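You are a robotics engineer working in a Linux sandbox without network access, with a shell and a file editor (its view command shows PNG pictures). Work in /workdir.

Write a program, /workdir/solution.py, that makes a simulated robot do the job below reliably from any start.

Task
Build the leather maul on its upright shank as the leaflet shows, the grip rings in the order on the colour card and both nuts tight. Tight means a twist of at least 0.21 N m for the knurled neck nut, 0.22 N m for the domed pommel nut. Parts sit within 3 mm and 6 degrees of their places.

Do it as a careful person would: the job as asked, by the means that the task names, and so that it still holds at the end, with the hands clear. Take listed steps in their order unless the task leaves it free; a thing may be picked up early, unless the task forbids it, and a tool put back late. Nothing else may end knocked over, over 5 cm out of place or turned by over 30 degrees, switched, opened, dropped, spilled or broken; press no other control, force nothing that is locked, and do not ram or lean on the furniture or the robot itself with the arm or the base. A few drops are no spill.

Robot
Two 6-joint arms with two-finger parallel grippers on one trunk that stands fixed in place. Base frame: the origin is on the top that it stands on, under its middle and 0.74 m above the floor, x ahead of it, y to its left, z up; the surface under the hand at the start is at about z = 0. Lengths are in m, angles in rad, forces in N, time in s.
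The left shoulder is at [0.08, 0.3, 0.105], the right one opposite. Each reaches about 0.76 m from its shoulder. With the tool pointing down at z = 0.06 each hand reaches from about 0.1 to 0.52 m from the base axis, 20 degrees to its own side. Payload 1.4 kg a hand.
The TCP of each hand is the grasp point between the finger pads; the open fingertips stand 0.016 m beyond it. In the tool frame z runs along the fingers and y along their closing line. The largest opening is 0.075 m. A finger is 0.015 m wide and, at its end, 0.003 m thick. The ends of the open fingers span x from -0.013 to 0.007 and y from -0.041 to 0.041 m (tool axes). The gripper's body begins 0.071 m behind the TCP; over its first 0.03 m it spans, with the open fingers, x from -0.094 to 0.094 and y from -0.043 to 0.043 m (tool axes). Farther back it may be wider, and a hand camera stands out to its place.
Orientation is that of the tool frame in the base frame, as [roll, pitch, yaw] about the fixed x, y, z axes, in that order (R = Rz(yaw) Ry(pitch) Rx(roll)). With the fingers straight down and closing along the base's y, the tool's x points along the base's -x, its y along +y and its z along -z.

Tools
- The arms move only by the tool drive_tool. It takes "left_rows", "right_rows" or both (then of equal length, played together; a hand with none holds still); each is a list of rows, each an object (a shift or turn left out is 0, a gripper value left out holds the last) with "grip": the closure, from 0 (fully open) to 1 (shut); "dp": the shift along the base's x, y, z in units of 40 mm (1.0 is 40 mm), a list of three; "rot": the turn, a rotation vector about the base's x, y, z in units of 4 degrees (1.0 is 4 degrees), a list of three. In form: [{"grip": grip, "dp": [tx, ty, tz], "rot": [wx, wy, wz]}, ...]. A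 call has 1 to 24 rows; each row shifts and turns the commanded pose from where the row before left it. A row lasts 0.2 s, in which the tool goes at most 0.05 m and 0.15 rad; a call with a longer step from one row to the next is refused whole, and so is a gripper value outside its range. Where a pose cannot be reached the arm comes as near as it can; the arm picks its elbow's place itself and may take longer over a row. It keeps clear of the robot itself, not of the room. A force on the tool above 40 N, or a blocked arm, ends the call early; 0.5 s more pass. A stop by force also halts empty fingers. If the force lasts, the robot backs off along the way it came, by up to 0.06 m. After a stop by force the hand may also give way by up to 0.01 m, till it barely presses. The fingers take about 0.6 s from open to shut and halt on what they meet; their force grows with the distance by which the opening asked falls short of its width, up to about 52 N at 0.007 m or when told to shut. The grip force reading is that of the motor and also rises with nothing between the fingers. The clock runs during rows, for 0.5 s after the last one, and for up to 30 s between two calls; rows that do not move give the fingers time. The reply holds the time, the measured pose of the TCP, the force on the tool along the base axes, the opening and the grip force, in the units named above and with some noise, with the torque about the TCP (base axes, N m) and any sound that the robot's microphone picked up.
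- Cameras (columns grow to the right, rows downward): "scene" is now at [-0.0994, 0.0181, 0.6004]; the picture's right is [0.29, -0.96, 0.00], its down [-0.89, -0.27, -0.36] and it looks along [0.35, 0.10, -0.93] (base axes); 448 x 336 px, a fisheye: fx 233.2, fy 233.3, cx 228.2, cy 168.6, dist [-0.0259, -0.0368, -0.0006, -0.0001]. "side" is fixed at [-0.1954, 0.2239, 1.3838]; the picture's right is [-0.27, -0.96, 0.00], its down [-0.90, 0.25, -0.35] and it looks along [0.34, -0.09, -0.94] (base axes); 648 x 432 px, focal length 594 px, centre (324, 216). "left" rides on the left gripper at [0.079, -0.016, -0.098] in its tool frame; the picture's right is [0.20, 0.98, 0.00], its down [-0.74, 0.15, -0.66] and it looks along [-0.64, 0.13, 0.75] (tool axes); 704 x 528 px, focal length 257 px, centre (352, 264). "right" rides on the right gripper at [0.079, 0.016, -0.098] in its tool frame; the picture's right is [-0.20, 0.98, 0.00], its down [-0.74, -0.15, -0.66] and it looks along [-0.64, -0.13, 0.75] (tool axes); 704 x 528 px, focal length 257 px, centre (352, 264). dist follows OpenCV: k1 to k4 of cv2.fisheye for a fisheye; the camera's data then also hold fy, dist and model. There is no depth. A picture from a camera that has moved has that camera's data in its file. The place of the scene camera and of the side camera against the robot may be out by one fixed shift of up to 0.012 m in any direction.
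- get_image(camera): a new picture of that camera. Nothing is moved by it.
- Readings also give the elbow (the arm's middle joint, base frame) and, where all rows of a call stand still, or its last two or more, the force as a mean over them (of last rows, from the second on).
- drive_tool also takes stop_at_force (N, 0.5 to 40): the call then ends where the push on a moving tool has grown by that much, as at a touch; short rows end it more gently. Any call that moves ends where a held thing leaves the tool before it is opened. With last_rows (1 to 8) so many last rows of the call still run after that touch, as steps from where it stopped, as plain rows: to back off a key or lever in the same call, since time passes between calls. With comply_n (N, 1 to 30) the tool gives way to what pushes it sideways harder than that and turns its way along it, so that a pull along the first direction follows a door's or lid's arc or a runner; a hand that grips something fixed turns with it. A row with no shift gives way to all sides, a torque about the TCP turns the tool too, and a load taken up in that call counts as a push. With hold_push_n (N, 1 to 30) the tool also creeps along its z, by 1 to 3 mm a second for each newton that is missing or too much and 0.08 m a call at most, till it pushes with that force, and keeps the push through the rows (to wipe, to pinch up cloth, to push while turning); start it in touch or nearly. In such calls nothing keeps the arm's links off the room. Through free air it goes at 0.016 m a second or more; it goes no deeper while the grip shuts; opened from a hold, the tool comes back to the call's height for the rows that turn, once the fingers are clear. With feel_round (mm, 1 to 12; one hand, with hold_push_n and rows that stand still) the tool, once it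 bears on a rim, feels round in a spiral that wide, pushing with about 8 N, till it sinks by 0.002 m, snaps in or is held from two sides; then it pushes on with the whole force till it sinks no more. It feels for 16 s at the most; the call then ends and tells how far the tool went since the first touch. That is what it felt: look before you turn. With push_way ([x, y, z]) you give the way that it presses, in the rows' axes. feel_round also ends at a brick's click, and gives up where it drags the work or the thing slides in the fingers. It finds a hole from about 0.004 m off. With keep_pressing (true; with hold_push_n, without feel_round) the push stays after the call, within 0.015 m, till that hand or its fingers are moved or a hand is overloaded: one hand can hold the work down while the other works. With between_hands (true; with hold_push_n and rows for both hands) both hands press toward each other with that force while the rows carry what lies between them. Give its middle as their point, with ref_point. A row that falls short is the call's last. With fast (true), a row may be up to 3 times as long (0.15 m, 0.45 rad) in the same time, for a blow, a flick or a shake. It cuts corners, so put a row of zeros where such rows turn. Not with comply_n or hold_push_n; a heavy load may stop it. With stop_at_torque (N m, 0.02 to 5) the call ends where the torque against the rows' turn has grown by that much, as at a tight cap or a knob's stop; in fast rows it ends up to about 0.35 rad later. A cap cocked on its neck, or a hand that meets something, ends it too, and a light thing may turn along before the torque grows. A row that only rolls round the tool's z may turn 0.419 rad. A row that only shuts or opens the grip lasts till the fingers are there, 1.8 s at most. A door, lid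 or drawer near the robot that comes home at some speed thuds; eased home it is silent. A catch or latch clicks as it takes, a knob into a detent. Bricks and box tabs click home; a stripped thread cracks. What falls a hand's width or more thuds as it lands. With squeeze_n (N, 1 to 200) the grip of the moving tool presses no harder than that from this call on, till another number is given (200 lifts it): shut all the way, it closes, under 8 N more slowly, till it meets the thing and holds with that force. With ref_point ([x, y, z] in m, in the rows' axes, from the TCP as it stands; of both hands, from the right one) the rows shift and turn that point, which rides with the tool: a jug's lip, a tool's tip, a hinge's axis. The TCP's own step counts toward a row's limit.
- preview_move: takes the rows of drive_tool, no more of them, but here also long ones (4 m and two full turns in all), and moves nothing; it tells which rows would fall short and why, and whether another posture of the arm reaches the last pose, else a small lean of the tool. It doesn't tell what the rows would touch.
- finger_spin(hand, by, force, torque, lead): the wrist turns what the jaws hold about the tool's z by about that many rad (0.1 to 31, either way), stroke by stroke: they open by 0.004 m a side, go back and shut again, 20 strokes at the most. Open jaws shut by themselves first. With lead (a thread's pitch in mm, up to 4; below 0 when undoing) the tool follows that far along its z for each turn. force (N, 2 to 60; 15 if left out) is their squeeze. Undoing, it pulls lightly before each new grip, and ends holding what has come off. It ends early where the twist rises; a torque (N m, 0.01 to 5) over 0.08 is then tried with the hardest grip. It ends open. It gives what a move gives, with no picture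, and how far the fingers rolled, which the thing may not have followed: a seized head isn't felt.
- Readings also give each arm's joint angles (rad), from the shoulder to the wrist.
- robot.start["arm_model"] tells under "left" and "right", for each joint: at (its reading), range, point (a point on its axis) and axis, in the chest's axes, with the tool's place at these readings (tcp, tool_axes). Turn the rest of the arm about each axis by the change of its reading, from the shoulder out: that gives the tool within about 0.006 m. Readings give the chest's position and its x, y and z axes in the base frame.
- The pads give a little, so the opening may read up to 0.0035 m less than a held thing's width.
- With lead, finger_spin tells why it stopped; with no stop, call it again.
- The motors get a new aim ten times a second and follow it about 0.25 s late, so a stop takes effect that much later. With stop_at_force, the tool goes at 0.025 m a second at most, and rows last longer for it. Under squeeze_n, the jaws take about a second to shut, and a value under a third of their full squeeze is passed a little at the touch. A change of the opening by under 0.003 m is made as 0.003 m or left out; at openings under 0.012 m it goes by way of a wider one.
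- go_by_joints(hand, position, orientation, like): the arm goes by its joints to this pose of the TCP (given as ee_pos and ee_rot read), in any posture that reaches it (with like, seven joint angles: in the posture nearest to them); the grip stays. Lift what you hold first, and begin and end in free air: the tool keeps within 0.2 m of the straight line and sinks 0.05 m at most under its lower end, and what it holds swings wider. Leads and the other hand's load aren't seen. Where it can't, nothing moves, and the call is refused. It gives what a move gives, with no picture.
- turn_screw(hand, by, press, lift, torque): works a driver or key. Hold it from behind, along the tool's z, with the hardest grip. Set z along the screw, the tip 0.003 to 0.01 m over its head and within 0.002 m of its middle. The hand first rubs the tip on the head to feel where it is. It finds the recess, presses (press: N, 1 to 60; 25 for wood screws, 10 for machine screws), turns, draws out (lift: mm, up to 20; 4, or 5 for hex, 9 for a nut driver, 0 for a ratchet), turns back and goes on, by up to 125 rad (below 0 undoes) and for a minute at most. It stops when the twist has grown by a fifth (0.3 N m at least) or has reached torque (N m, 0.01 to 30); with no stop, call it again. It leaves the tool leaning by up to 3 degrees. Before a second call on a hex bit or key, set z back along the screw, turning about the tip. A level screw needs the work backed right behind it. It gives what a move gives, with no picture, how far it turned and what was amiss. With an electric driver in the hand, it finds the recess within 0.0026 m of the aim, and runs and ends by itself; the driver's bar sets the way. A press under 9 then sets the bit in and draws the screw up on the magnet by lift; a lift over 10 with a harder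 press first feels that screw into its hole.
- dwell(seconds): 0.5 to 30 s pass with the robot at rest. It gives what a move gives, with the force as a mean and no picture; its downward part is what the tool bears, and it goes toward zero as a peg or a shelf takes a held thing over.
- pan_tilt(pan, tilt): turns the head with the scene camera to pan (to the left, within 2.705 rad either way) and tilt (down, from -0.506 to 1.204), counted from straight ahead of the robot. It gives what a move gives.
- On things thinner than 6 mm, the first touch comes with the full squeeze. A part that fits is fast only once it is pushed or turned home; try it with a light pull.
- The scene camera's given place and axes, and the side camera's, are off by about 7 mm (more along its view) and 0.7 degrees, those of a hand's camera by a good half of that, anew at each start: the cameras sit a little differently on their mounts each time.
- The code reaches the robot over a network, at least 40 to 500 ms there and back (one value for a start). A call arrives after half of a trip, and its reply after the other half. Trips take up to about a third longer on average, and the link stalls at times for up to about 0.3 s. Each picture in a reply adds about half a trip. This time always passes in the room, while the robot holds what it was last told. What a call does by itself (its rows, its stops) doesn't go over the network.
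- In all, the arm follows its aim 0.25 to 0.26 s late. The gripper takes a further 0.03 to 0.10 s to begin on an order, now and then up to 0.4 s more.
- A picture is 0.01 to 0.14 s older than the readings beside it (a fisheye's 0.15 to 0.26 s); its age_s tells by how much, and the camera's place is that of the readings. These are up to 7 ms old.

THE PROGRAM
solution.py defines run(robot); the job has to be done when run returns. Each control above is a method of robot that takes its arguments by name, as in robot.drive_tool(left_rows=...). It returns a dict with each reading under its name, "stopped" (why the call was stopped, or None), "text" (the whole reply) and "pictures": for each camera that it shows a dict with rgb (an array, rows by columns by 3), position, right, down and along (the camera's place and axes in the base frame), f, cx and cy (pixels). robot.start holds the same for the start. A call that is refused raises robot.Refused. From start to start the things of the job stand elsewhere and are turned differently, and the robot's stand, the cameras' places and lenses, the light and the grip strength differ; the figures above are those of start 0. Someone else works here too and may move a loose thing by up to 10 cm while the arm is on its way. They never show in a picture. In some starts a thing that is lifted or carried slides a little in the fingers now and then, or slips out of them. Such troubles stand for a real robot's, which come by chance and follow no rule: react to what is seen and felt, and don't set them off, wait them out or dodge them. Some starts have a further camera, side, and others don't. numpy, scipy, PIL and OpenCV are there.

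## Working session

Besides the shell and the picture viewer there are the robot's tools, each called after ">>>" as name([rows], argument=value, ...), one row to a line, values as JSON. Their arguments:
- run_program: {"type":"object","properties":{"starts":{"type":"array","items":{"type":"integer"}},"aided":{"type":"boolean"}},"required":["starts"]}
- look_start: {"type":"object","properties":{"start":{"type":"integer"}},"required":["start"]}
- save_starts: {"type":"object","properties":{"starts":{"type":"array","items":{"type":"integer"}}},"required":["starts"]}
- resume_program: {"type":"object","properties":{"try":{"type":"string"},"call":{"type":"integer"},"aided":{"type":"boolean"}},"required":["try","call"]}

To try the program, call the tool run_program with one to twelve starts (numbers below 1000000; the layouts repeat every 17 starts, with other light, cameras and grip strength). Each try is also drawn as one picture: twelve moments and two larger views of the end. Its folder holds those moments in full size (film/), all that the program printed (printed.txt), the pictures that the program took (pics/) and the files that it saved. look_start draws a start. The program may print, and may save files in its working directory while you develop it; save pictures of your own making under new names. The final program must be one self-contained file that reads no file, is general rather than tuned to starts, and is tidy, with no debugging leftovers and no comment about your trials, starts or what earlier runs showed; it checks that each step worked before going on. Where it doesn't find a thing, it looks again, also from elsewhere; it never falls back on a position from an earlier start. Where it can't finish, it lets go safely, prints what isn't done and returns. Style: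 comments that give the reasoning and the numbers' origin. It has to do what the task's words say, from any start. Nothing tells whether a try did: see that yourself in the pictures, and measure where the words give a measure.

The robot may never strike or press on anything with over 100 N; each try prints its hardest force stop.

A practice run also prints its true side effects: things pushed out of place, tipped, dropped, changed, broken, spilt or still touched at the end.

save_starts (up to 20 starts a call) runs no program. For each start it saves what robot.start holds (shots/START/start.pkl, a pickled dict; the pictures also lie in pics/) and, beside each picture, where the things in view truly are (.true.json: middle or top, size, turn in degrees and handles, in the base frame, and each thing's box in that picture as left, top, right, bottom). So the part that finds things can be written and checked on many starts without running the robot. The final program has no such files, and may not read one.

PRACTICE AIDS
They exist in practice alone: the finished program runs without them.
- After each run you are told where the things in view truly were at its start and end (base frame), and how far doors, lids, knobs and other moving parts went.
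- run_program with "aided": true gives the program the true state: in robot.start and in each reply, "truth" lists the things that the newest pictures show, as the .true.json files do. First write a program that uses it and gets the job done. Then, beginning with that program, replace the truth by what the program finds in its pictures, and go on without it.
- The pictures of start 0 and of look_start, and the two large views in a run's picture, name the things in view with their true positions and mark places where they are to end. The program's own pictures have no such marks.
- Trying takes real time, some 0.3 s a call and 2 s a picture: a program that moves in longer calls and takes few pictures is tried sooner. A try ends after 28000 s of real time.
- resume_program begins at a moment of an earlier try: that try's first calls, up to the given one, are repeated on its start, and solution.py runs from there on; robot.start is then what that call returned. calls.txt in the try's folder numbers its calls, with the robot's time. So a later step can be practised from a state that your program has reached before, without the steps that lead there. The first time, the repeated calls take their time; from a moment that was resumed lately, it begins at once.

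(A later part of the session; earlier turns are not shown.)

>>> run_program(starts=[219,220,221,222,223,224,225,226,227,228,229,230], aided=true)

```text
start 219: the program ran to its end; ended at 1532 s after 888 calls; force stops 0; side effects: none; picture: runs/051_start219/film.png
truly, at the start (base frame, m): maul head middle [0.231, 0.21, 0.03], turned 108.0 degrees; wide brass washer middle [0.464, 0.119, 0.004], turned -30.0 degrees; leather grip ring middle [0.167, -0.007, 0.005], turned 128.0 degrees; leather grip ring middle [0.44, -0.037, 0.005], turned 5.0 degrees; leather grip ring middle [0.246, -0.262, 0.005], turned -122.0 degrees; leather grip ring middle [0.387, 0.157, 0.005], turned -128.0 degrees; leather grip ring middle [0.373, 0.313, 0.005], turned 167.0 degrees; leather grip ring middle [0.224, -0.093, 0.005], turned -162.0 degrees; leather grip ring middle [0.219, 0.095, 0.005], turned -29.0 degrees; leather grip ring middle [0.302, -0.102, 0.005], turned 98.0 degrees; leather grip ring middle [0.39, -0.125, 0.005], turned -160.0 degrees; small brass washer middle [0.356, -0.225, 0.004], turned -47.0 degrees; knurled neck nut middle [0.311, -0.165, 0.007], turned -178.0 degrees; domed pommel nut middle [0.251, -0.182, 0.011], turned -158.0 degrees; colour card middle [0.579, 0.253, 0.068], turned -85.0 degrees; leaflet middle [0.599, -0.24, 0.133], turned -90.0 degrees
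truly, at the end (base frame, m): maul head middle [0.33, 0.009, 0.05], turned 82.0 degrees; wide brass washer middle [0.33, 0.01, 0.084], turned -54.0 degrees; leather grip ring middle [0.33, 0.01, 0.107], turned 149.0 degrees; leather grip ring middle [0.33, 0.01, 0.177], turned 24.0 degrees; leather grip ring middle [0.33, 0.01, 0.167], turned -102.0 degrees; leather grip ring middle [0.33, 0.01, 0.157], turned -153.0 degrees; leather grip ring middle [0.33, 0.01, 0.147], turned 115.0 degrees; leather grip ring middle [0.33, 0.011, 0.137], turned -145.0 degrees; leather grip ring middle [0.329, 0.01, 0.127], turned -14.0 degrees; leather grip ring middle [0.33, 0.011, 0.117], turned 107.0 degrees; leather grip ring middle [0.33, 0.01, 0.187], turned -180.0 degrees; small brass washer middle [0.33, 0.01, 0.195], turned -17.0 degrees; knurled neck nut middle [0.33, 0.01, 0.095], turned -177.0 degrees; domed pommel nut middle [0.33, 0.01, 0.21], turned -165.0 degrees; maul shank middle [0.33, 0.01, 0.11], turned -91.0 degrees
end [1531.6, 888] 90 976

start 220: the program ran to its end; ended at 1594 s after 984 calls; force stops 1, the hardest at 40 N; side effects: none; picture: runs/051_start220/film.png
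truly, at the start (base frame, m): maul head middle [0.142, 0.083, 0.03], turned 40.0 degrees; wide brass washer middle [0.389, 0.019, 0.004], turned -51.0 degrees; leather grip ring middle [0.409, -0.365, 0.005], turned 28.0 degrees; leather grip ring middle [0.313, 0.195, 0.005], turned -167.0 degrees; leather grip ring middle [0.293, -0.433, 0.005], turned 78.0 degrees; leather grip ring middle [0.234, 0.093, 0.005], turned -127.0 degrees; leather grip ring middle [0.304, -0.004, 0.005], turned -169.0 degrees; leather grip ring middle [0.154, -0.37, 0.005], turned 29.0 degrees; leather grip ring middle [0.407, 0.117, 0.005], turned -51.0 degrees; leather grip ring middle [0.248, -0.047, 0.005], turned -175.0 degrees; leather grip ring middle [0.441, -0.075, 0.005], turned -21.0 degrees; small brass washer middle [0.15, -0.222, 0.004], turned 87.0 degrees; knurled neck nut middle [0.25, -0.332, 0.007], turned -109.0 degrees; domed pommel nut middle [0.27, -0.505, 0.011], turned 19.0 degrees; leaflet middle [0.549, -0.39, 0.133], turned -90.0 degrees; maul shank middle [0.28, -0.14, 0.11], turned -90.0 degrees
truly, at the end (base frame, m): maul head middle [0.28, -0.14, 0.05], turned -17.0 degrees; wide brass washer middle [0.28, -0.141, 0.084], turned 0.0 degrees; leather grip ring middle [0.28, -0.14, 0.137], turned 64.0 degrees; leather grip ring middle [0.28, -0.14, 0.117], turned 150.0 degrees; leather grip ring middle [0.28, -0.14, 0.167], turned 138.0 degrees; leather grip ring middle [0.28, -0.14, 0.107], turned -136.0 degrees; leather grip ring middle [0.28, -0.14, 0.147], turned 176.0 degrees; leather grip ring middle [0.281, -0.14, 0.157], turned -166.0 degrees; leather grip ring middle [0.28, -0.14, 0.127], turned -152.0 degrees; leather grip ring middle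 [0.28, -0.14, 0.177], turned -173.0 degrees; leather grip ring middle [0.28, -0.14, 0.187], turned -43.0 degrees; small brass washer middle [0.28, -0.14, 0.195], turned 137.0 degrees; knurled neck nut middle [0.28, -0.14, 0.095], turned -57.0 degrees; domed pommel nut middle [0.28, -0.14, 0.21], turned 92.0 degrees; maul shank middle [0.28, -0.14, 0.11], turned -91.0 degrees; leaflet middle [0.549, -0.39, 0.133], turned -90.0 degrees
Trying again: the shank does not show upright in its place.
Trying again: the right arm was stopped (stopped in row 4 (right hand): the force on the tool passed its limit at 40 N (the readings are from after the stop); the commanded pose is now the measured one).
end [1593.8, 984] 105 924

start 221: the program ran to its end; ended at 1763 s after 874 calls; force stops 0; side effects: none; picture: runs/051_start221/film.png
truly, at the start (base frame, m): maul head middle [0.38, 0.026, 0.03], turned 109.0 degrees; wide brass washer middle [0.238, 0.388, 0.004], turned 100.0 degrees; leather grip ring middle [0.274, -0.277, 0.005], turned 88.0 degrees; leather grip ring middle [0.303, 0.229, 0.005], turned -41.0 degrees; leather grip ring middle [0.251, -0.084, 0.005], turned 87.0 degrees; leather grip ring middle [0.48, 0.016, 0.005], turned 152.0 degrees; leather grip ring middle [0.252, 0.16, 0.005], turned 106.0 degrees; leather grip ring middle [0.024, -0.145, 0.005], turned 115.0 degrees; leather grip ring middle [0.133, 0.181, 0.005], turned 146.0 degrees; leather grip ring middle [0.248, -0.142, 0.005], turned -154.0 degrees; leather grip ring middle [0.375, 0.152, 0.005], turned -72.0 degrees; small brass washer middle [0.141, -0.277, 0.004], turned -141.0 degrees; knurled neck nut middle [0.275, -0.212, 0.007], turned -41.0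 degrees; domed pommel nut middle [0.154, 0.087, 0.011], turned 161.0 degrees; colour card middle [0.473, 0.358, 0.068], turned -107.0 degrees; leaflet middle [0.521, -0.262, 0.133], turned -91.0 degrees
truly, at the end (base frame, m): maul head middle [0.28, 0.061, 0.05], turned 108.0 degrees; wide brass washer middle [0.28, 0.061, 0.084], turned 55.0 degrees; leather grip ring middle [0.28, 0.06, 0.137], turned 161.0 degrees; leather grip ring middle [0.28, 0.06, 0.177], turned -82.0 degrees; leather grip ring middle [0.28, 0.06, 0.127], turned 94.0 degrees; leather grip ring middle [0.28, 0.06, 0.107], turned 137.0 degrees; leather grip ring middle [0.28, 0.06, 0.147], turned 121.0 degrees; leather grip ring middle [0.28, 0.06, 0.157], turned 139.0 degrees; leather grip ring middle [0.28, 0.06, 0.167], turned 71.0 degrees; leather grip ring middle [0.28, 0.06, 0.117], turned -128.0 degrees; leather grip ring middle [0.28, 0.06, 0.187], turned -98.0 degrees; small brass washer middle [0.28, 0.059, 0.195], turned 158.0 degrees; knurled neck nut middle [0.28, 0.06, 0.095], turned -42.0 degrees; domed pommel nut middle [0.28, 0.06, 0.21], turned 125.0 degrees; colour card middle [0.473, 0.358, 0.068], turned -107.0 degrees; leaflet middle [0.521, -0.262, 0.133], turned -91.0 degrees
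Trying again: the neck nut is out of reach.
Trying again: the neck nut is no longer where it was.
Trying again: the ring is no longer where it was.
end [1763.1, 874] 102 978

start 222: the program ran to its end; ended at 1517 s after 816 calls; force stops 0; side effects: none; picture: runs/051_start222/film.png
truly, at the start (base frame, m): maul head middle [0.104, -0.107, 0.03], turned -146.0 degrees; wide brass washer middle [0.224, -0.103, 0.004], turned 180.0 degrees; leather grip ring middle [0.361, -0.323, 0.005], turned 68.0 degrees; leather grip ring middle [0.391, 0.062, 0.005], turned 27.0 degrees; leather grip ring middle [0.326, -0.191, 0.005], turned -138.0 degrees; leather grip ring middle [0.235, 0.266, 0.005], turned -165.0 degrees; leather grip ring middle [0.195, 0.028, 0.005], turned 8.0 degrees; leather grip ring middle [0.335, -0.254, 0.005], turned -127.0 degrees; leather grip ring middle [0.222, 0.201, 0.005], turned 150.0 degrees; leather grip ring middle [0.352, -0.089, 0.005], turned -88.0 degrees; leather grip ring middle [0.358, 0.133, 0.005], turned 156.0 degrees; small brass washer middle [0.368, -0.034, 0.004], turned 54.0 degrees; knurled neck nut middle [0.253, -0.369, 0.007], turned 105.0 degrees; domed pommel nut middle [0.291, -0.115, 0.011], turned -105.0 degrees; colour card middle [0.416, 0.291, 0.068], turned -53.0 degrees; leaflet middle [0.536, -0.234, 0.133], turned -91.0 degrees
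truly, at the end (base frame, m): maul head middle [0.28, 0.009, 0.05], turned -104.0 degrees; wide brass washer middle [0.28, 0.01, 0.084], turned -174.0 degrees; leather grip ring middle [0.28, 0.01, 0.107], turned 127.0 degrees; leather grip ring middle [0.28, 0.009, 0.117], turned 8.0 degrees; leather grip ring middle [0.28, 0.01, 0.127], turned -131.0 degrees; leather grip ring middle [0.28, 0.01, 0.157], turned -158.0 degrees; leather grip ring middle [0.28, 0.01, 0.147], turned -19.0 degrees; leather grip ring middle [0.28, 0.01, 0.137], turned -83.0 degrees; leather grip ring middle [0.28, 0.01, 0.167], turned 130.0 degrees; leather grip ring middle [0.28, 0.01, 0.177], turned -100.0 degrees; leather grip ring middle [0.28, 0.01, 0.187], turned 130.0 degrees; small brass washer middle [0.28, 0.01, 0.195], turned -19.0 degrees; knurled neck nut middle [0.28, 0.01, 0.095], turned 141.0 degrees; domed pommel nut middle [0.28, 0.01, 0.21], turned -152.0 degrees; colour card middle [0.416, 0.291, 0.068], turned -53.0 degrees; leaflet middle [0.536, -0.234, 0.133], turned -91.0 degrees
Trying again: the fingers did not close on the wide washer.
end [1516.5, 816] 101 846

start 223: the program ran to its end; ended at 1477 s after 932 calls; force stops 0; side effects: none; picture: runs/051_start223/film.png
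truly, at the start (base frame, m): maul head middle [0.239, 0.142, 0.03], turned 40.0 degrees; wide brass washer middle [0.166, 0.026, 0.004], turned -8.0 degrees; leather grip ring middle [0.232, -0.024, 0.005], turned 77.0 degrees; leather grip ring middle [0.133, 0.24, 0.005], turned 98.0 degrees; leather grip ring middle [0.191, -0.181, 0.005], turned 82.0 degrees; leather grip ring middle [0.331, 0.36, 0.005], turned 130.0 degrees; leather grip ring middle [0.249, 0.231, 0.005], turned 44.0 degrees; leather grip ring middle [0.306, -0.204, 0.005], turned -89.0 degrees; leather grip ring middle [0.34, -0.13, 0.005], turned -31.0 degrees; leather grip ring middle [0.401, -0.038, 0.005], turned 154.0 degrees; leather grip ring middle [0.472, 0.051, 0.005], turned 124.0 degrees; small brass washer middle [0.395, -0.321, 0.004], turned 101.0 degrees; knurled neck nut middle [0.137, -0.085, 0.007], turned -55.0 degrees; domed pommel nut middle [0.417, -0.109, 0.011], turned -25.0 degrees; colour card middle [0.539, 0.269, 0.068], turned -107.0 degrees; leaflet middle [0.586, -0.221, 0.133], turned -90.0 degrees
truly, at the end (base frame, m): maul head middle [0.33, 0.009, 0.05], turned 47.0 degrees; wide brass washer middle [0.331, 0.01, 0.084], turned 59.0 degrees; leather grip ring middle [0.33, 0.01, 0.137], turned 65.0 degrees; leather grip ring middle [0.329, 0.01, 0.177], turned 93.0 degrees; leather grip ring middle [0.329, 0.01, 0.167], turned 115.0 degrees; leather grip ring middle [0.33, 0.01, 0.107], turned 68.0 degrees; leather grip ring middle [0.329, 0.01, 0.147], turned 22.0 degrees; leather grip ring middle [0.329, 0.01, 0.157], turned -40.0 degrees; leather grip ring middle [0.329, 0.01, 0.127], turned -12.0 degrees; leather grip ring middle [0.33,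 0.01, 0.117], turned 108.0 degrees; leather grip ring middle [0.329, 0.01, 0.186], turned 104.0 degrees; small brass washer middle [0.329, 0.01, 0.195], turned 153.0 degrees; knurled neck nut middle [0.33, 0.01, 0.095], turned -73.0 degrees; domed pommel nut middle [0.33, 0.01, 0.21], turned -41.0 degrees; colour card middle [0.539, 0.269, 0.068], turned -107.0 degrees; maul shank middle [0.33, 0.01, 0.11], turned -91.0 degrees
Trying again: the left arm was stopped (stopped in row 5 (left hand): the held thing left the tool; the commanded pose is now the measured one).
Trying again: the fingers did not close on the ring.
Trying again: the left arm was stopped (stopped in row 5 (left hand): the held thing left the tool; the commanded pose is now the measured one).
end [1476.5, 932] 97 927

start 224: the program ran to its end; ended at 1556 s after 871 calls; force stops 0; side effects: none; picture: runs/051_start224/film.png
truly, at the start (base frame, m): maul head middle [0.437, 0.109, 0.03], turned -86.0 degrees; wide brass washer middle [0.434, 0.273, 0.004], turned 121.0 degrees; leather grip ring middle [0.345, -0.192, 0.005], turned -80.0 degrees; leather grip ring middle [0.219, 0.285, 0.005], turned -69.0 degrees; leather grip ring middle [0.336, -0.126, 0.005], turned -22.0 degrees; leather grip ring middle [0.229, -0.048, 0.005], turned -139.0 degrees; leather grip ring middle [0.331, 0.337, 0.005], turned 38.0 degrees; leather grip ring middle [0.101, -0.133, 0.005], turned -145.0 degrees; leather grip ring middle [0.496, 0.04, 0.005], turned 71.0 degrees; leather grip ring middle [0.418, -0.286, 0.005], turned -34.0 degrees; leather grip ring middle [0.196, 0.063, 0.005], turned 82.0 degrees; small brass washer middle [0.241, 0.007, 0.004], turned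 3.0 degrees; knurled neck nut middle [0.164, -0.143, 0.007], turned -163.0 degrees; domed pommel nut middle [0.439, -0.199, 0.011], turned 19.0 degrees; leaflet middle [0.599, -0.24, 0.133], turned -90.0 degrees; colour card middle [0.603, 0.175, 0.068], turned -85.0 degrees
truly, at the end (base frame, m): maul head middle [0.33, 0.009, 0.05], turned -104.0 degrees; wide brass washer middle [0.33, 0.01, 0.084], turned 87.0 degrees; leather grip ring middle [0.33, 0.01, 0.107], turned -68.0 degrees; leather grip ring middle [0.33, 0.01, 0.177], turned -169.0 degrees; leather grip ring middle [0.33, 0.01, 0.127], turned -14.0 degrees; leather grip ring middle [0.33, 0.01, 0.137], turned -147.0 degrees; leather grip ring middle [0.33, 0.01, 0.147], turned -17.0 degrees; leather grip ring middle [0.33, 0.01, 0.157], turned -99.0 degrees; leather grip ring middle [0.33, 0.01, 0.167], turned 52.0 degrees; leather grip ring middle [0.33, 0.01, 0.117], turned 11.0 degrees; leather grip ring middle [0.33, 0.01, 0.187], turned 93.0 degrees; small brass washer middle [0.33, 0.01, 0.195], turned -9.0 degrees; knurled neck nut middle [0.33, 0.01, 0.095], turned -105.0 degrees; domed pommel nut middle [0.33, 0.01, 0.21], turned 25.0 degrees; maul shank middle [0.33, 0.01, 0.11], turned -91.0 degrees
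Trying again: the left arm was stopped (stopped in row 5 (left hand): the held thing left the tool; the commanded pose is now the measured one).
end [1555.4, 871] 93 862

start 225: the program ran to its end; ended at 379 s after 77 calls; force stops 0; side effects: none; picture: runs/051_start225/film.png
truly, at the start (base frame, m): maul head middle [0.201, 0.102, 0.03], turned -121.0 degrees; wide brass washer middle [0.267, 0.332, 0.004], turned -169.0 degrees; leather grip ring middle [0.37, 0.066, 0.005], turned 16.0 degrees; leather grip ring middle [0.266, 0.397, 0.005], turned -3.0 degrees; leather grip ring middle [0.443, -0.019, 0.005], turned -35.0 degrees; leather grip ring middle [0.381, 0.327, 0.005], turned 155.0 degrees; leather grip ring middle [0.421, 0.477, 0.005], turned 155.0 degrees; leather grip ring middle [0.216, -0.026, 0.005], turned -69.0 degrees; leather grip ring middle [0.452, 0.143, 0.005], turned -148.0 degrees; leather grip ring middle [0.313, -0.002, 0.005], turned 76.0 degrees; leather grip ring middle [0.255, 0.475, 0.005], turned -47.0 degrees; small brass washer middle [0.438, -0.076, 0.004], turned -174.0 degrees; knurled neck nut middle [0.285, 0.088, 0.007], turned 94.0 degrees; domed pommel nut middle [0.144, -0.049, 0.011], turned -96.0 degrees; maul shank middle [0.33, 0.21, 0.11], turned -90.0 degrees; colour card middle [0.606, 0.422, 0.068], turned -92.0 degrees
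truly, at the end (base frame, m): maul head middle [0.201, 0.102, 0.03], turned -121.0 degrees; wide brass washer middle [0.267, 0.332, 0.004], turned -169.0 degrees; leather grip ring middle [0.37, 0.066, 0.005], turned 16.0 degrees; leather grip ring middle [0.266, 0.397, 0.005], turned -3.0 degrees; leather grip ring middle [0.443, -0.019, 0.005], turned -35.0 degrees; leather grip ring middle [0.381, 0.327, 0.005], turned 155.0 degrees; leather grip ring middle [0.421, 0.477, 0.005], turned 155.0 degrees; leather grip ring middle [0.216, -0.026, 0.005], turned -69.0 degrees; leather grip ring middle [0.452, 0.143, 0.005], turned -148.0 degrees; leather grip ring middle [0.313, -0.002, 0.005], turned 76.0 degrees; leather grip ring middle [0.255, 0.475, 0.005], turned -47.0 degrees; small brass washer middle [0.438, -0.076, 0.004], turned -174.0 degrees; knurled neck nut middle [0.285, 0.088, 0.007], turned 94.0 degrees; domed pommel nut middle [0.144, -0.049, 0.011], turned -96.0 degrees
Trying again: the head is no longer where it was.
Trying again: the left arm cannot reach there.
Trying again: the left arm cannot reach there.
Trying again: the left arm cannot reach there.
Trying again: the left arm cannot reach there.
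Trying again: the left arm cannot reach there.
Trying again: the left arm cannot reach there.
Trying again: the left arm cannot reach there.
Trying again: the left arm cannot reach there.
Trying again: the left arm cannot reach there.
Trying again: the left arm cannot reach there.
Trying again: the left arm cannot reach there.
Trying again: the left arm cannot reach there.
Trying again: the left arm cannot reach there.
Trying again: the left arm cannot reach there.
Trying again: the left arm cannot reach there.
Trying again: the left arm cannot reach there.
Trying again: the left arm cannot reach there.
Stopped: the head could not be put on. Not done: head, wide washer, neck nut, ring, ring, ring, ring, ring, ring, ring, ring, ring, small washer, pommel nut.
While clearing the hands: the left arm cannot reach there.
While clearing the hands: the left arm cannot reach there.
While clearing the hands: the left arm cannot reach there.
While clearing the hands: the left arm cannot reach there.
While clearing the hands: the left arm cannot reach there.
end [379.1, 77] 15 447

start 226: the program ran to its end; ended at 1539 s after 889 calls; force stops 0; side effects: none; picture: runs/051_start226/film.png
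truly, at the start (base frame, m): maul head middle [0.294, 0.128, 0.03], turned -82.0 degrees; wide brass washer middle [0.128, 0.069, 0.004], turned 164.0 degrees; leather grip ring middle [0.152, -0.152, 0.005], turned -142.0 degrees; leather grip ring middle [0.268, 0.417, 0.005], turned -33.0 degrees; leather grip ring middle [0.274, -0.249, 0.005], turned -50.0 degrees; leather grip ring middle [0.442, 0.256, 0.005], turned 35.0 degrees; leather grip ring middle [0.27, 0.274, 0.005], turned -180.0 degrees; leather grip ring middle [0.236, 0.008, 0.005], turned 116.0 degrees; leather grip ring middle [0.34, 0.237, 0.005], turned -122.0 degrees; leather grip ring middle [0.153, -0.086, 0.005], turned 150.0 degrees; leather grip ring middle [0.181, 0.163, 0.005], turned -40.0 degrees; small brass washer middle [0.352, -0.085, 0.004], turned 10.0 degrees; knurled neck nut middle [0.408, -0.046, 0.007], turned -16.0 degrees; domed pommel nut middle [0.283, -0.128, 0.011], turned 178.0 degrees; leaflet middle [0.558, -0.312, 0.133], turned -92.0 degrees; colour card middle [0.575, 0.171, 0.068], turned -74.0 degrees
truly, at the end (base frame, m): maul head middle [0.33, 0.009, 0.05], turned -99.0 degrees; wide brass washer middle [0.33, 0.01, 0.084], turned 45.0 degrees; leather grip ring middle [0.33, 0.01, 0.107], turned -111.0 degrees; leather grip ring middle [0.33, 0.01, 0.177], turned -125.0 degrees; leather grip ring middle [0.33, 0.01, 0.167], turned -32.0 degrees; leather grip ring middle [0.33, 0.01, 0.157], turned -7.0 degrees; leather grip ring middle [0.33, 0.01, 0.147], turned 118.0 degrees; leather grip ring middle [0.33, 0.011, 0.137], turned 103.0 degrees; leather grip ring middle [0.33, 0.011, 0.127], turned -157.0 degrees; leather grip ring middle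 [0.33, 0.011, 0.117], turned 179.0 degrees; leather grip ring middle [0.33, 0.01, 0.187], turned -70.0 degrees; small brass washer middle [0.33, 0.011, 0.195], turned -17.0 degrees; knurled neck nut middle [0.33, 0.01, 0.095], turned -30.0 degrees; domed pommel nut middle [0.33, 0.01, 0.21], turned 173.0 degrees; leaflet middle [0.558, -0.312, 0.133], turned -92.0 degrees; maul shank middle [0.33, 0.01, 0.11], turned -91.0 degrees
end [1538.8, 889] 92 944

start 227: the program ran to its end; ended at 1770 s after 883 calls; force stops 0; side effects: none; picture: runs/051_start227/film.png
truly, at the start (base frame, m): maul head middle [0.162, 0.064, 0.03], turned 75.0 degrees; wide brass washer middle [0.395, 0.264, 0.004], turned 158.0 degrees; leather grip ring middle [0.323, -0.263, 0.005], turned -38.0 degrees; leather grip ring middle [0.397, 0.137, 0.005], turned -122.0 degrees; leather grip ring middle [0.114, -0.009, 0.005], turned 37.0 degrees; leather grip ring middle [0.214, -0.024, 0.005], turned 87.0 degrees; leather grip ring middle [0.35, 0.344, 0.005], turned 14.0 degrees; leather grip ring middle [0.337, -0.329, 0.005], turned 51.0 degrees; leather grip ring middle [0.418, -0.055, 0.005], turned 92.0 degrees; leather grip ring middle [0.327, -0.173, 0.005], turned -138.0 degrees; leather grip ring middle [0.318, 0.139, 0.005], turned 140.0 degrees; small brass washer middle [0.233, -0.269, 0.004], turned 4.0 degrees; knurled neck nut middle [0.248, -0.081, 0.007], turned -115.0 degrees; domed pommel nut middle [0.06, -0.112, 0.011], turned -163.0 degrees; colour card middle [0.516, 0.211, 0.068], turned -87.0 degrees; leaflet middle [0.599, -0.24, 0.133], turned -90.0 degrees
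truly, at the end (base frame, m): maul head middle [0.33, 0.009, 0.05], turned 35.0 degrees; wide brass washer middle [0.33, 0.009, 0.084], turned 18.0 degrees; leather grip ring middle [0.33, 0.009, 0.137], turned 1.0 degrees; leather grip ring middle [0.33, 0.01, 0.117], turned -145.0 degrees; leather grip ring middle [0.33, 0.01, 0.167], turned -31.0 degrees; leather grip ring middle [0.33, 0.01, 0.107], turned 102.0 degrees; leather grip ring middle [0.33, 0.009, 0.147], turned -43.0 degrees; leather grip ring middle [0.33, 0.01, 0.157], turned 103.0 degrees; leather grip ring middle [0.33, 0.01, 0.127], turned 105.0 degrees; leather grip ring middle [0.33, 0.01, 0.177], turned -133.0 degrees; leather grip ring middle [0.33, 0.01, 0.187], turned 119.0 degrees; small brass washer middle [0.33, 0.01, 0.195], turned 88.0 degrees; knurled neck nut middle [0.33, 0.01, 0.095], turned -137.0 degrees; domed pommel nut middle [0.33, 0.01, 0.21], turned -88.0 degrees; colour card middle [0.516, 0.211, 0.068], turned -87.0 degrees; maul shank middle [0.33, 0.01, 0.11], turned -91.0 degrees
Trying again: the fingers did not close on the ring.
Trying again: the pommel nut is no longer where it was.
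end [1769.6, 883] 93 960

start 228: the program ran to its end; ended at 1446 s after 890 calls; force stops 0; side effects: none; picture: runs/051_start228/film.png
truly, at the start (base frame, m): maul head middle [0.464, 0.027, 0.03], turned 13.0 degrees; wide brass washer middle [0.158, 0.102, 0.004], turned -156.0 degrees; leather grip ring middle [0.387, -0.152, 0.005], turned -38.0 degrees; leather grip ring middle [0.312, 0.249, 0.005], turned -111.0 degrees; leather grip ring middle [0.396, -0.26, 0.005], turned -89.0 degrees; leather grip ring middle [0.539, 0.009, 0.005], turned -180.0 degrees; leather grip ring middle [0.349, 0.362, 0.005], turned 84.0 degrees; leather grip ring middle [0.289, 0.192, 0.005], turned -26.0 degrees; leather grip ring middle [0.379, -0.074, 0.005], turned 47.0 degrees; leather grip ring middle [0.189, -0.16, 0.005], turned 89.0 degrees; leather grip ring middle [0.235, -0.038, 0.005], turned 5.0 degrees; small brass washer middle [0.226, 0.093, 0.004], turned -123.0 degrees; knurled neck nut middle [0.23, -0.289, 0.007], turned -180.0 degrees; domed pommel nut middle [0.116, -0.04, 0.011], turned -104.0 degrees; leaflet middle [0.58, -0.269, 0.133], turned -93.0 degrees; colour card middle [0.61, 0.246, 0.068], turned -87.0 degrees
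truly, at the end (base frame, m): maul head middle [0.33, 0.011, 0.05], turned -1.0 degrees; wide brass washer middle [0.33, 0.011, 0.084], turned -115.0 degrees; leather grip ring middle [0.33, 0.01, 0.107], turned -14.0 degrees; leather grip ring middle [0.33, 0.011, 0.117], turned 177.0 degrees; leather grip ring middle [0.33, 0.01, 0.127], turned -43.0 degrees; leather grip ring middle [0.33, 0.01, 0.157], turned -176.0 degrees; leather grip ring middle [0.33, 0.01, 0.147], turned 22.0 degrees; leather grip ring middle [0.33, 0.01, 0.137], turned -43.0 degrees; leather grip ring middle [0.33, 0.01, 0.167], turned 3.0 degrees; leather grip ring middle [0.33, 0.01, 0.177], turned 114.0 degrees; leather grip ring middle [0.33, 0.01, 0.187], turned 19.0 degrees; small brass washer middle [0.329, 0.01, 0.195], turned -141.0 degrees; knurled neck nut middle [0.33, 0.01, 0.095], turned -106.0 degrees; domed pommel nut middle [0.33, 0.01, 0.21], turned -85.0 degrees; leaflet middle [0.58, -0.269, 0.133], turned -93.0 degrees; maul shank middle [0.33, 0.01, 0.11], turned -91.0 degrees
Trying again: the ring is no longer where it was.
end [1445.8, 890] 105 849

start 229: the program ran to its end; ended at 364 s after 90 calls; force stops 0; side effects: none; picture: runs/051_start229/film.png
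truly, at the start (base frame, m): maul head middle [0.347, 0.121, 0.03], turned 58.0 degrees; wide brass washer middle [0.083, -0.099, 0.004], turned 16.0 degrees; leather grip ring middle [0.115, -0.471, 0.005], turned -175.0 degrees; leather grip ring middle [0.203, -0.077, 0.005], turned -100.0 degrees; leather grip ring middle [0.398, -0.526, 0.005], turned -161.0 degrees; leather grip ring middle [0.22, -0.163, 0.005], turned 14.0 degrees; leather grip ring middle [0.458, -0.116, 0.005], turned 98.0 degrees; leather grip ring middle [0.272, -0.322, 0.005], turned 104.0 degrees; leather grip ring middle [0.295, -0.018, 0.005], turned -15.0 degrees; leather grip ring middle [0.343, -0.297, 0.005], turned -129.0 degrees; leather grip ring middle [0.539, -0.137, 0.005], turned 167.0 degrees; small brass washer middle [0.308, -0.521, 0.004], turned -162.0 degrees; knurled neck nut middle [0.456, -0.205, 0.007], turned -53.0 degrees; domed pommel nut middle [0.392, -0.387, 0.011], turned 69.0 degrees; maul shank middle [0.33, -0.19, 0.11], turned -90.0 degrees; colour card middle [0.472, 0.081, 0.068], turned -78.0 degrees
truly, at the end (base frame, m): maul head middle [0.347, 0.121, 0.03], turned 58.0 degrees; wide brass washer middle [0.083, -0.099, 0.004], turned 16.0 degrees; leather grip ring middle [0.115, -0.471, 0.005], turned -175.0 degrees; leather grip ring middle [0.203, -0.077, 0.005], turned -100.0 degrees; leather grip ring middle [0.398, -0.526, 0.005], turned -161.0 degrees; leather grip ring middle [0.22, -0.163, 0.005], turned 14.0 degrees; leather grip ring middle [0.458, -0.116, 0.005], turned 98.0 degrees; leather grip ring middle [0.272, -0.322, 0.005], turned 104.0 degrees; leather grip ring middle [0.295, -0.018, 0.005], turned -15.0 degrees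; leather grip ring middle [0.343, -0.297, 0.005], turned -129.0 degrees; leather grip ring middle [0.539, -0.137, 0.005], turned 167.0 degrees; small brass washer middle [0.308, -0.521, 0.004], turned -162.0 degrees; knurled neck nut middle [0.456, -0.205, 0.007], turned -53.0 degrees; domed pommel nut middle [0.392, -0.387, 0.011], turned 69.0 degrees
Trying again: the head is no longer where it was.
Trying again: the right arm cannot reach there.
Trying again: the right arm cannot reach there.
Trying again: the right arm cannot reach there.
Trying again: the right arm cannot reach there.
Trying again: the right arm cannot reach there.
Trying again: the right arm cannot reach there.
Trying again: the right arm cannot reach there.
Trying again: the right arm cannot reach there.
Trying again: the right arm cannot reach there.
Trying again: the right arm cannot reach there.
Trying again: the right arm cannot reach there.
Trying again: the right arm cannot reach there.
Trying again: the right arm cannot reach there.
Trying again: the right arm cannot reach there.
Trying again: the right arm cannot reach there.
Trying again: the right arm cannot reach there.
Trying again: the right arm cannot reach there.
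Stopped: the head could not be put on. Not done: head, wide washer, neck nut, ring, ring, ring, ring, ring, ring, ring, ring, ring, small washer, pommel nut.
While clearing the hands: the right arm cannot reach there.
While clearing the hands: the right arm cannot reach there.
While clearing the hands: the right arm cannot reach there.
While clearing the hands: the right arm cannot reach there.
While clearing the hands: the right arm cannot reach there.
end [364.3, 90] 14 426

start 230: the program ran to its end; ended at 1535 s after 931 calls; force stops 0; side effects: none; picture: runs/051_start230/film.png
truly, at the start (base frame, m): maul head middle [0.387, -0.168, 0.03], turned -8.0 degrees; wide brass washer middle [0.226, 0.26, 0.004], turned -120.0 degrees; leather grip ring middle [0.448, -0.382, 0.005], turned 78.0 degrees; leather grip ring middle [0.446, 0.135, 0.005], turned 10.0 degrees; leather grip ring middle [0.407, 0.017, 0.005], turned 156.0 degrees; leather grip ring middle [0.41, -0.065, 0.005], turned -147.0 degrees; leather grip ring middle [0.368, 0.195, 0.005], turned 118.0 degrees; leather grip ring middle [0.456, -0.247, 0.005], turned 153.0 degrees; leather grip ring middle [0.135, 0.007, 0.005], turned 22.0 degrees; leather grip ring middle [0.27, -0.125, 0.005], turned 166.0 degrees; leather grip ring middle [0.235, 0.171, 0.005], turned 148.0 degrees; small brass washer middle [0.294, 0.119, 0.004], turned 20.0 degrees; knurled neck nut middle [0.368, -0.295, 0.007], turned 108.0 degrees; domed pommel nut middle [0.143, -0.079, 0.011], turned -36.0 degrees; colour card middle [0.482, 0.279, 0.068], turned -102.0 degrees; leaflet middle [0.599, -0.24, 0.133], turned -90.0 degrees
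truly, at the end (base frame, m): maul head middle [0.33, 0.011, 0.05], turned -10.0 degrees; wide brass washer middle [0.33, 0.011, 0.084], turned -159.0 degrees; leather grip ring middle [0.33, 0.01, 0.137], turned 136.0 degrees; leather grip ring middle [0.33, 0.01, 0.177], turned -102.0 degrees; leather grip ring middle [0.33, 0.01, 0.167], turned 93.0 degrees; leather grip ring middle [0.33, 0.01, 0.157], turned 148.0 degrees; leather grip ring middle [0.33, 0.01, 0.147], turned 88.0 degrees; leather grip ring middle [0.33, 0.01, 0.107], turned -167.0 degrees; leather grip ring middle [0.33, 0.01, 0.127], turned 50.0 degrees; leather grip ring middle [0.33, 0.01, 0.117], turned -177.0 degrees; leather grip ring middle [0.33, 0.01, 0.187], turned 123.0 degrees; small brass washer middle [0.33, 0.01, 0.195], turned 4.0 degrees; knurled neck nut middle [0.33, 0.01, 0.095], turned 135.0 degrees; domed pommel nut middle [0.33, 0.01, 0.21], turned -25.0 degrees; colour card middle [0.482, 0.279, 0.068], turned -102.0 degrees; maul shank middle [0.33, 0.01, 0.11], turned -91.0 degrees
Trying again: the left arm was stopped (stopped in row 10 (left hand): the held thing left the tool; the commanded pose is now the measured one).
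Trying again: the fingers did not close on the ring.
end [1535.0, 931] 92 936
```

```bash
cd /workdir/src; cat p5_move.py; for r in 225 229; do grep -v "cannot reach\|checkpoint" ../runs/051_start$r/notes.txt | tail -12 | cut -c1-200; done
```

```text
from p4_map import *  # build


# ---------------------------------------------------------------------------- moving

FELL_SHORT = "out of reach"


class Mover:
    """Drives the arms along free paths."""

    def __init__(self, robot, room):
        self.robot, self.room = robot, room

    def drive(self, arm, rows, **options):
        """Play the rows; returns why they were cut short, or None."""
        for first in range(0, len(rows), 24):
            try:
                reply = self.robot.drive_tool(**{arm.hand + "_rows": rows[first:first + 24]}, **options)
            except self.robot.Refused as refusal:
                raise Trouble(f"a move of the {arm.hand} arm was refused ({refusal})") from None
            for each in self.room.arms:
                each.read(reply)
            # A row that the robot will not finish ends the call too, but is told only in words.
            stopped = reply["stopped"] or next((line for line in reply["text"].splitlines() if FELL_SHORT in line), None)
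            if stopped:
                return stopped
        return None

    def follow(self, arm, postures):
        """Go through the postures, one row each, and come to rest. The rows count from where
        the arm is read, so whatever the command was ahead of it (friction, load) is kept."""
        p, R = arm.fk(np.vstack([arm.q, postures]))
        rows = []
        for shift, angle in zip(np.diff(p, axis=0), rotvec(R[1:] @ np.swapaxes(R[:-1], 1, 2))):
            # A row allows 0.05 m and 0.15 rad.
            parts = int(max(norm(shift) / 0.049, norm(angle) / 0.148)) + 1
            rows += [{"dp": (shift / parts / 0.04).tolist(), "rot": (angle / parts / (4 * DEG)).tolist()}] * parts
        stopped = self.drive(arm, rows + [{}])
        # Friction and a load leave the tool up to 0.028 short; beyond that it leans on something.
        if not stopped and norm(p[-1] - arm.fk(arm.q)[0]) > 0.035:
            self.drive(arm, [{key: [-x for x in row[key]] for key in row} for row in rows[::-1]] + [{}])
            self.room.jostled = True
            return "something was in the way"
        return stopped

    def pass_through(self, arm, postures):
        stopped = self.follow(arm, postures)
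        if stopped:
            raise Trouble(f"the {arm.hand} arm was stopped ({stopped})")

    def grip(self, arm, gap, squeeze=None):
        options = {"squeeze_n": squeeze} if squeeze else {}
        arm.opened = gap or arm.opened
        self.drive(arm, [{"grip": float(np.clip(1 - gap / FULL_GAP, 0, 1))}], **options)

    def slide(self, arm, p, R, step=0.015):
        """Straight to the true pose p, R, by `step` a row."""
        p0, R0 = arm.tool()
        angle = rotvec(R @ R0.T)
        count = int(max(norm(p - p0) / step, norm(angle) / 0.1)) + 1
        part = np.arange(1, count + 1)[:, None] / count
        postures, room = arm.solve(p0 + part * (p - p0), rot(part * angle) @ R0)
        if room[-1] < -0.02:
            raise Trouble(f"the {arm.hand} arm cannot reach there")
        self.pass_through(arm, postures)

    def settle(self, arm, p, R, within, tries=5):
        """Repeat the last bit of a move until friction has let the tool arrive."""
        for _ in range(tries):
            if norm(arm.tool()[0] - p) < within:
                return
            self.slide(arm, p, R)
            # Friction and the heaviest load account for 0.013; to ask again would be to push.
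            if norm(arm.tool()[0] - p) > 0.02:
                raise Trouble(f"something holds the {arm.hand} hand back")

    def sidestep(self, arm):
        """Leave a tight spot on the level, by 0.06 toward the most space; False if none is to be gained."""
        p, R = arm.tool()
        ends = p + np.linspace(0, 0.06, 5)[:, None, None] * COMPASS
        q, room = arm.solve(ends, R)
        free = np.minimum(room / 10, self.room.clearance(arm, q))
        gain = (free[-1] - free[0]) * (free.min(0) > min(free[0, 0] - 0.001, 0.005))
        if gain.max() > 0.002:
            self.slide(arm, ends[-1, gain.argmax()], R)
        return gain.max() > 0.002

    def route(self, arm, goal, margin):
        """Postures through which straight joint moves lead to the goal with this margin, or None."""
        ends = np.array([arm.q, goal])
        at_ends = self.room.clearance(arm, ends) - 0.002

        def free(a, b):
            q = a + np.linspace(0, 1, 34)[1:-1, None, None] * (b - a)
            # Close to an end that is itself tight, the path only has to gain space gradually.
            needed = (at_ends + 0.04 * norm(q[..., None, :] - ends)).min(-1)
            return (self.room.clearance(arm, q) > np.minimum(needed, margin)).all(0)

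        if free(ends[:1], ends[1:])[0]:
            return [goal]
        detour = norm(arm.poses - ends[0]) + norm(arm.poses - goal)
        # The way into a tight spot, as behind the shank, may need a corner close to it.
        near = (ends + np.random.default_rng(0).normal(0, 0.3, (300, 1, 6))).reshape(-1, 6)
        close = cdist(arm.fk(near)[0], arm.fk(ends)[0]).min(1) < 0.15
        choices = arm.poses[np.argsort(detour)[:1500:3]], near[(arm.room(near) > 0.03) & (arm.over_table(near) | close)]
        vias = np.vstack([q[self.room.clearance(arm, q) > margin + 0.01][:200] for q in choices])
        from_start, to_goal = [], []
        for first in range(0, len(vias), 20):
            some = vias[first:first + 20]
            a, b = free(ends[0], some), free(some, goal)
            if (a & b).any():
                return [some[np.argmax(a & b)], goal]
            from_start += list(some[a])
            to_goal += list(some[b])
        for via in from_start[:15] if to_goal else []:
            joined = free(via, np.array(to_goal[:20]))
            if joined.any():
                return [via, to_goal[np.argmax(joined)], goal]
        return None

    def travel(self, arm, goal):
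        """Go to the posture by a free route; False if there is none."""
        # The soft joints leave the tool a centimetre off its path, and at speed up to two.
        route = self.route(arm, goal, 0.035) or self.route(arm, goal, 0.02)
        for q in route or []:
            p, R = arm.fk(np.linspace(arm.q, q, 30))
            length = norm(np.diff(p, axis=0)).max() * 29
            angle = norm(rotvec(R[1:] @ np.swapaxes(R[:-1], 1, 2))).max() * 29
            # Easing in and out peaks at pi/2 of the mean step.
            count = int(np.pi / 2 * max(length / 0.04, angle / 0.14)) + 1
            eased = (1 - np.cos(np.pi * np.arange(1, count + 1) / count)) / 2
            stopped = self.follow(arm, arm.q + eased[:, None] * (q - arm.q))
            if stopped and FELL_SHORT in stopped:
                return False
            if stopped:
                raise Trouble(f"the {arm.hand} arm was stopped on its way ({stopped})")
        return route is not None

    def go(self, arm, goal, within=0.0):
        """Travel to the posture, with the other arm moved aside if it is in the way."""
        other = self.room.other(arm)
        self.make_way(other, goal[None])
        if norm(arm.q - goal) < within or self.travel(arm, goal):
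            return
        self.make_way(other, np.linspace(arm.q, goal, 8))
        if not (self.travel(arm, goal) or any(self.park(each) and self.travel(arm, goal) for each in (other, arm))):
            raise Trouble(f"the {arm.hand} arm finds no free way")

    def rests(self, arm):
        """Postures with the hand drawn back over its own foot; the first points a little outward."""
        bearing = np.sign(arm.foot[1]) * np.array([25, 45, 65, 85, 5, -15]) * DEG
        p = arm.foot + np.c_[0.15 * np.cos(bearing), 0.15 * np.sin(bearing), np.full(6, 0.27)]
        return arm.solve(p, aim(bearing, np.full(6, 45 * DEG)))[0]

    def make_way(self, arm, postures):
        """Get this arm clear of the postures that the other one is about to take."""
        centres = self.room.other(arm).balls(postures)[0].reshape(-1, 3)
        radii = np.tile(self.room.other(arm).balls()[1], len(postures))
        choices = np.vstack([arm.q, self.rests(arm)])
        apart = np.array([(cdist(centres, c) - r - radii[:, None]).min() for c, r in map(arm.balls, choices)])
        for k in np.argsort(-np.minimum(apart, ARMS_APART + 0.035), kind="stable"):
            if k == 0 or self.travel(arm, choices[k]):
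                return

    def park(self, arm):
        return any(norm(arm.q - q) < 0.1 or self.travel(arm, q) for q in self.rests(arm))

    def go_to_best(self, arm, postures, merit, share=lambda q: 1):
        """Travel to the free posture with the most merit. `share` tells how much of a posture's
        merit holds; it is slow, so only the most promising ones are asked."""
        order = np.argsort(-merit)[:min(400, np.count_nonzero(merit > 0))]
        if len(order):
            order = order[self.room.clearance(arm, postures[order]) > 0.03]
        ranked = []
        for k in order[:80]:
            if len(ranked) > 3 and merit[k] < ranked[0][0]:
                break
            ranked = sorted(ranked + [(merit[k] * share(postures[k]), k)], reverse=True)
            ranked = [item for item in ranked if item[0] > 0]
        return any(self.travel(arm, postures[k]) for _, k in ranked[:5])
[108s #43] scan right 16
[110s #45] scan right 16
[116s #47] scan right 16
[122s #49] refined [-2.    1.67] 0.0 [326.   205.67]
[122s #49] refined [ 3.67 13.67] 3.056 [601.67 417.67]
[122s #49] refined [9. 0.] 3.456 [595. -52.]
[122s #49] fingers [2, 2]
[149s #52] card 0.817 0.048 [[-0.88 -1.31 -1.53] [-0.14 -0.36 -0.75] [-1.8  -0.47 -0.35] [-0.88 -1.32 -1.54] [-0.06 -0.99 -1.62] [-0.87 -1.34 -1.57] [-1.82 -0.51 -0.38] [-0.15 -0.39 -0.78] [-1.67 -1.6
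[149s #52] assigned [0. 3. 2. 1. 0. 0. 4. 2. 0. 1. 0. 1. 4. 0.]
[149s #52] plan 0 head [0.19 0.1 ] 0.905 left
[159s #55] TROUBLE the head is no longer where it was
[328s #72] STOPPED the head could not be put on
[74s #36] scan right 17
[80s #38] scan right 17
[97s #42]    ! drive_tool right hand out of reach, approached as far as the arm can: row 19 (row 19: joint 4 at its end (1 is at the shoulder); short by 0.006 m and 0.07 rad)
[97s #42] refined [2.67 7.  ] -0.637 [ 330.67 -189.  ]
[97s #42] refined [5.   0.67] 1.528 [471.    80.67]
[97s #42] refined [10.67 -4.67] -0.364 [ 596.67 -440.67]
[97s #42] fingers [2, 2]
[119s #44] card 0.84 0.095 [[-1.03 -1.48 -1.65] [-0.28 -0.5  -0.91] [-1.92 -0.61 -0.46] [-0.98 -1.42 -1.65] [-0.16 -1.11 -1.69] [-0.95 -1.41 -1.62] [-1.85 -0.58 -0.44] [-0.24 -0.45 -0.87] [-1.62 -1.63
[119s #44] assigned [0. 0. 4. 2. 5. 2. 1. 2. 1. 1. 1. 6. 8. 0.]
[119s #44] plan 0 head [0.35 0.12] 1.0 right
[126s #46] TROUBLE the head is no longer where it was
[309s #80] STOPPED the head could not be put on
```

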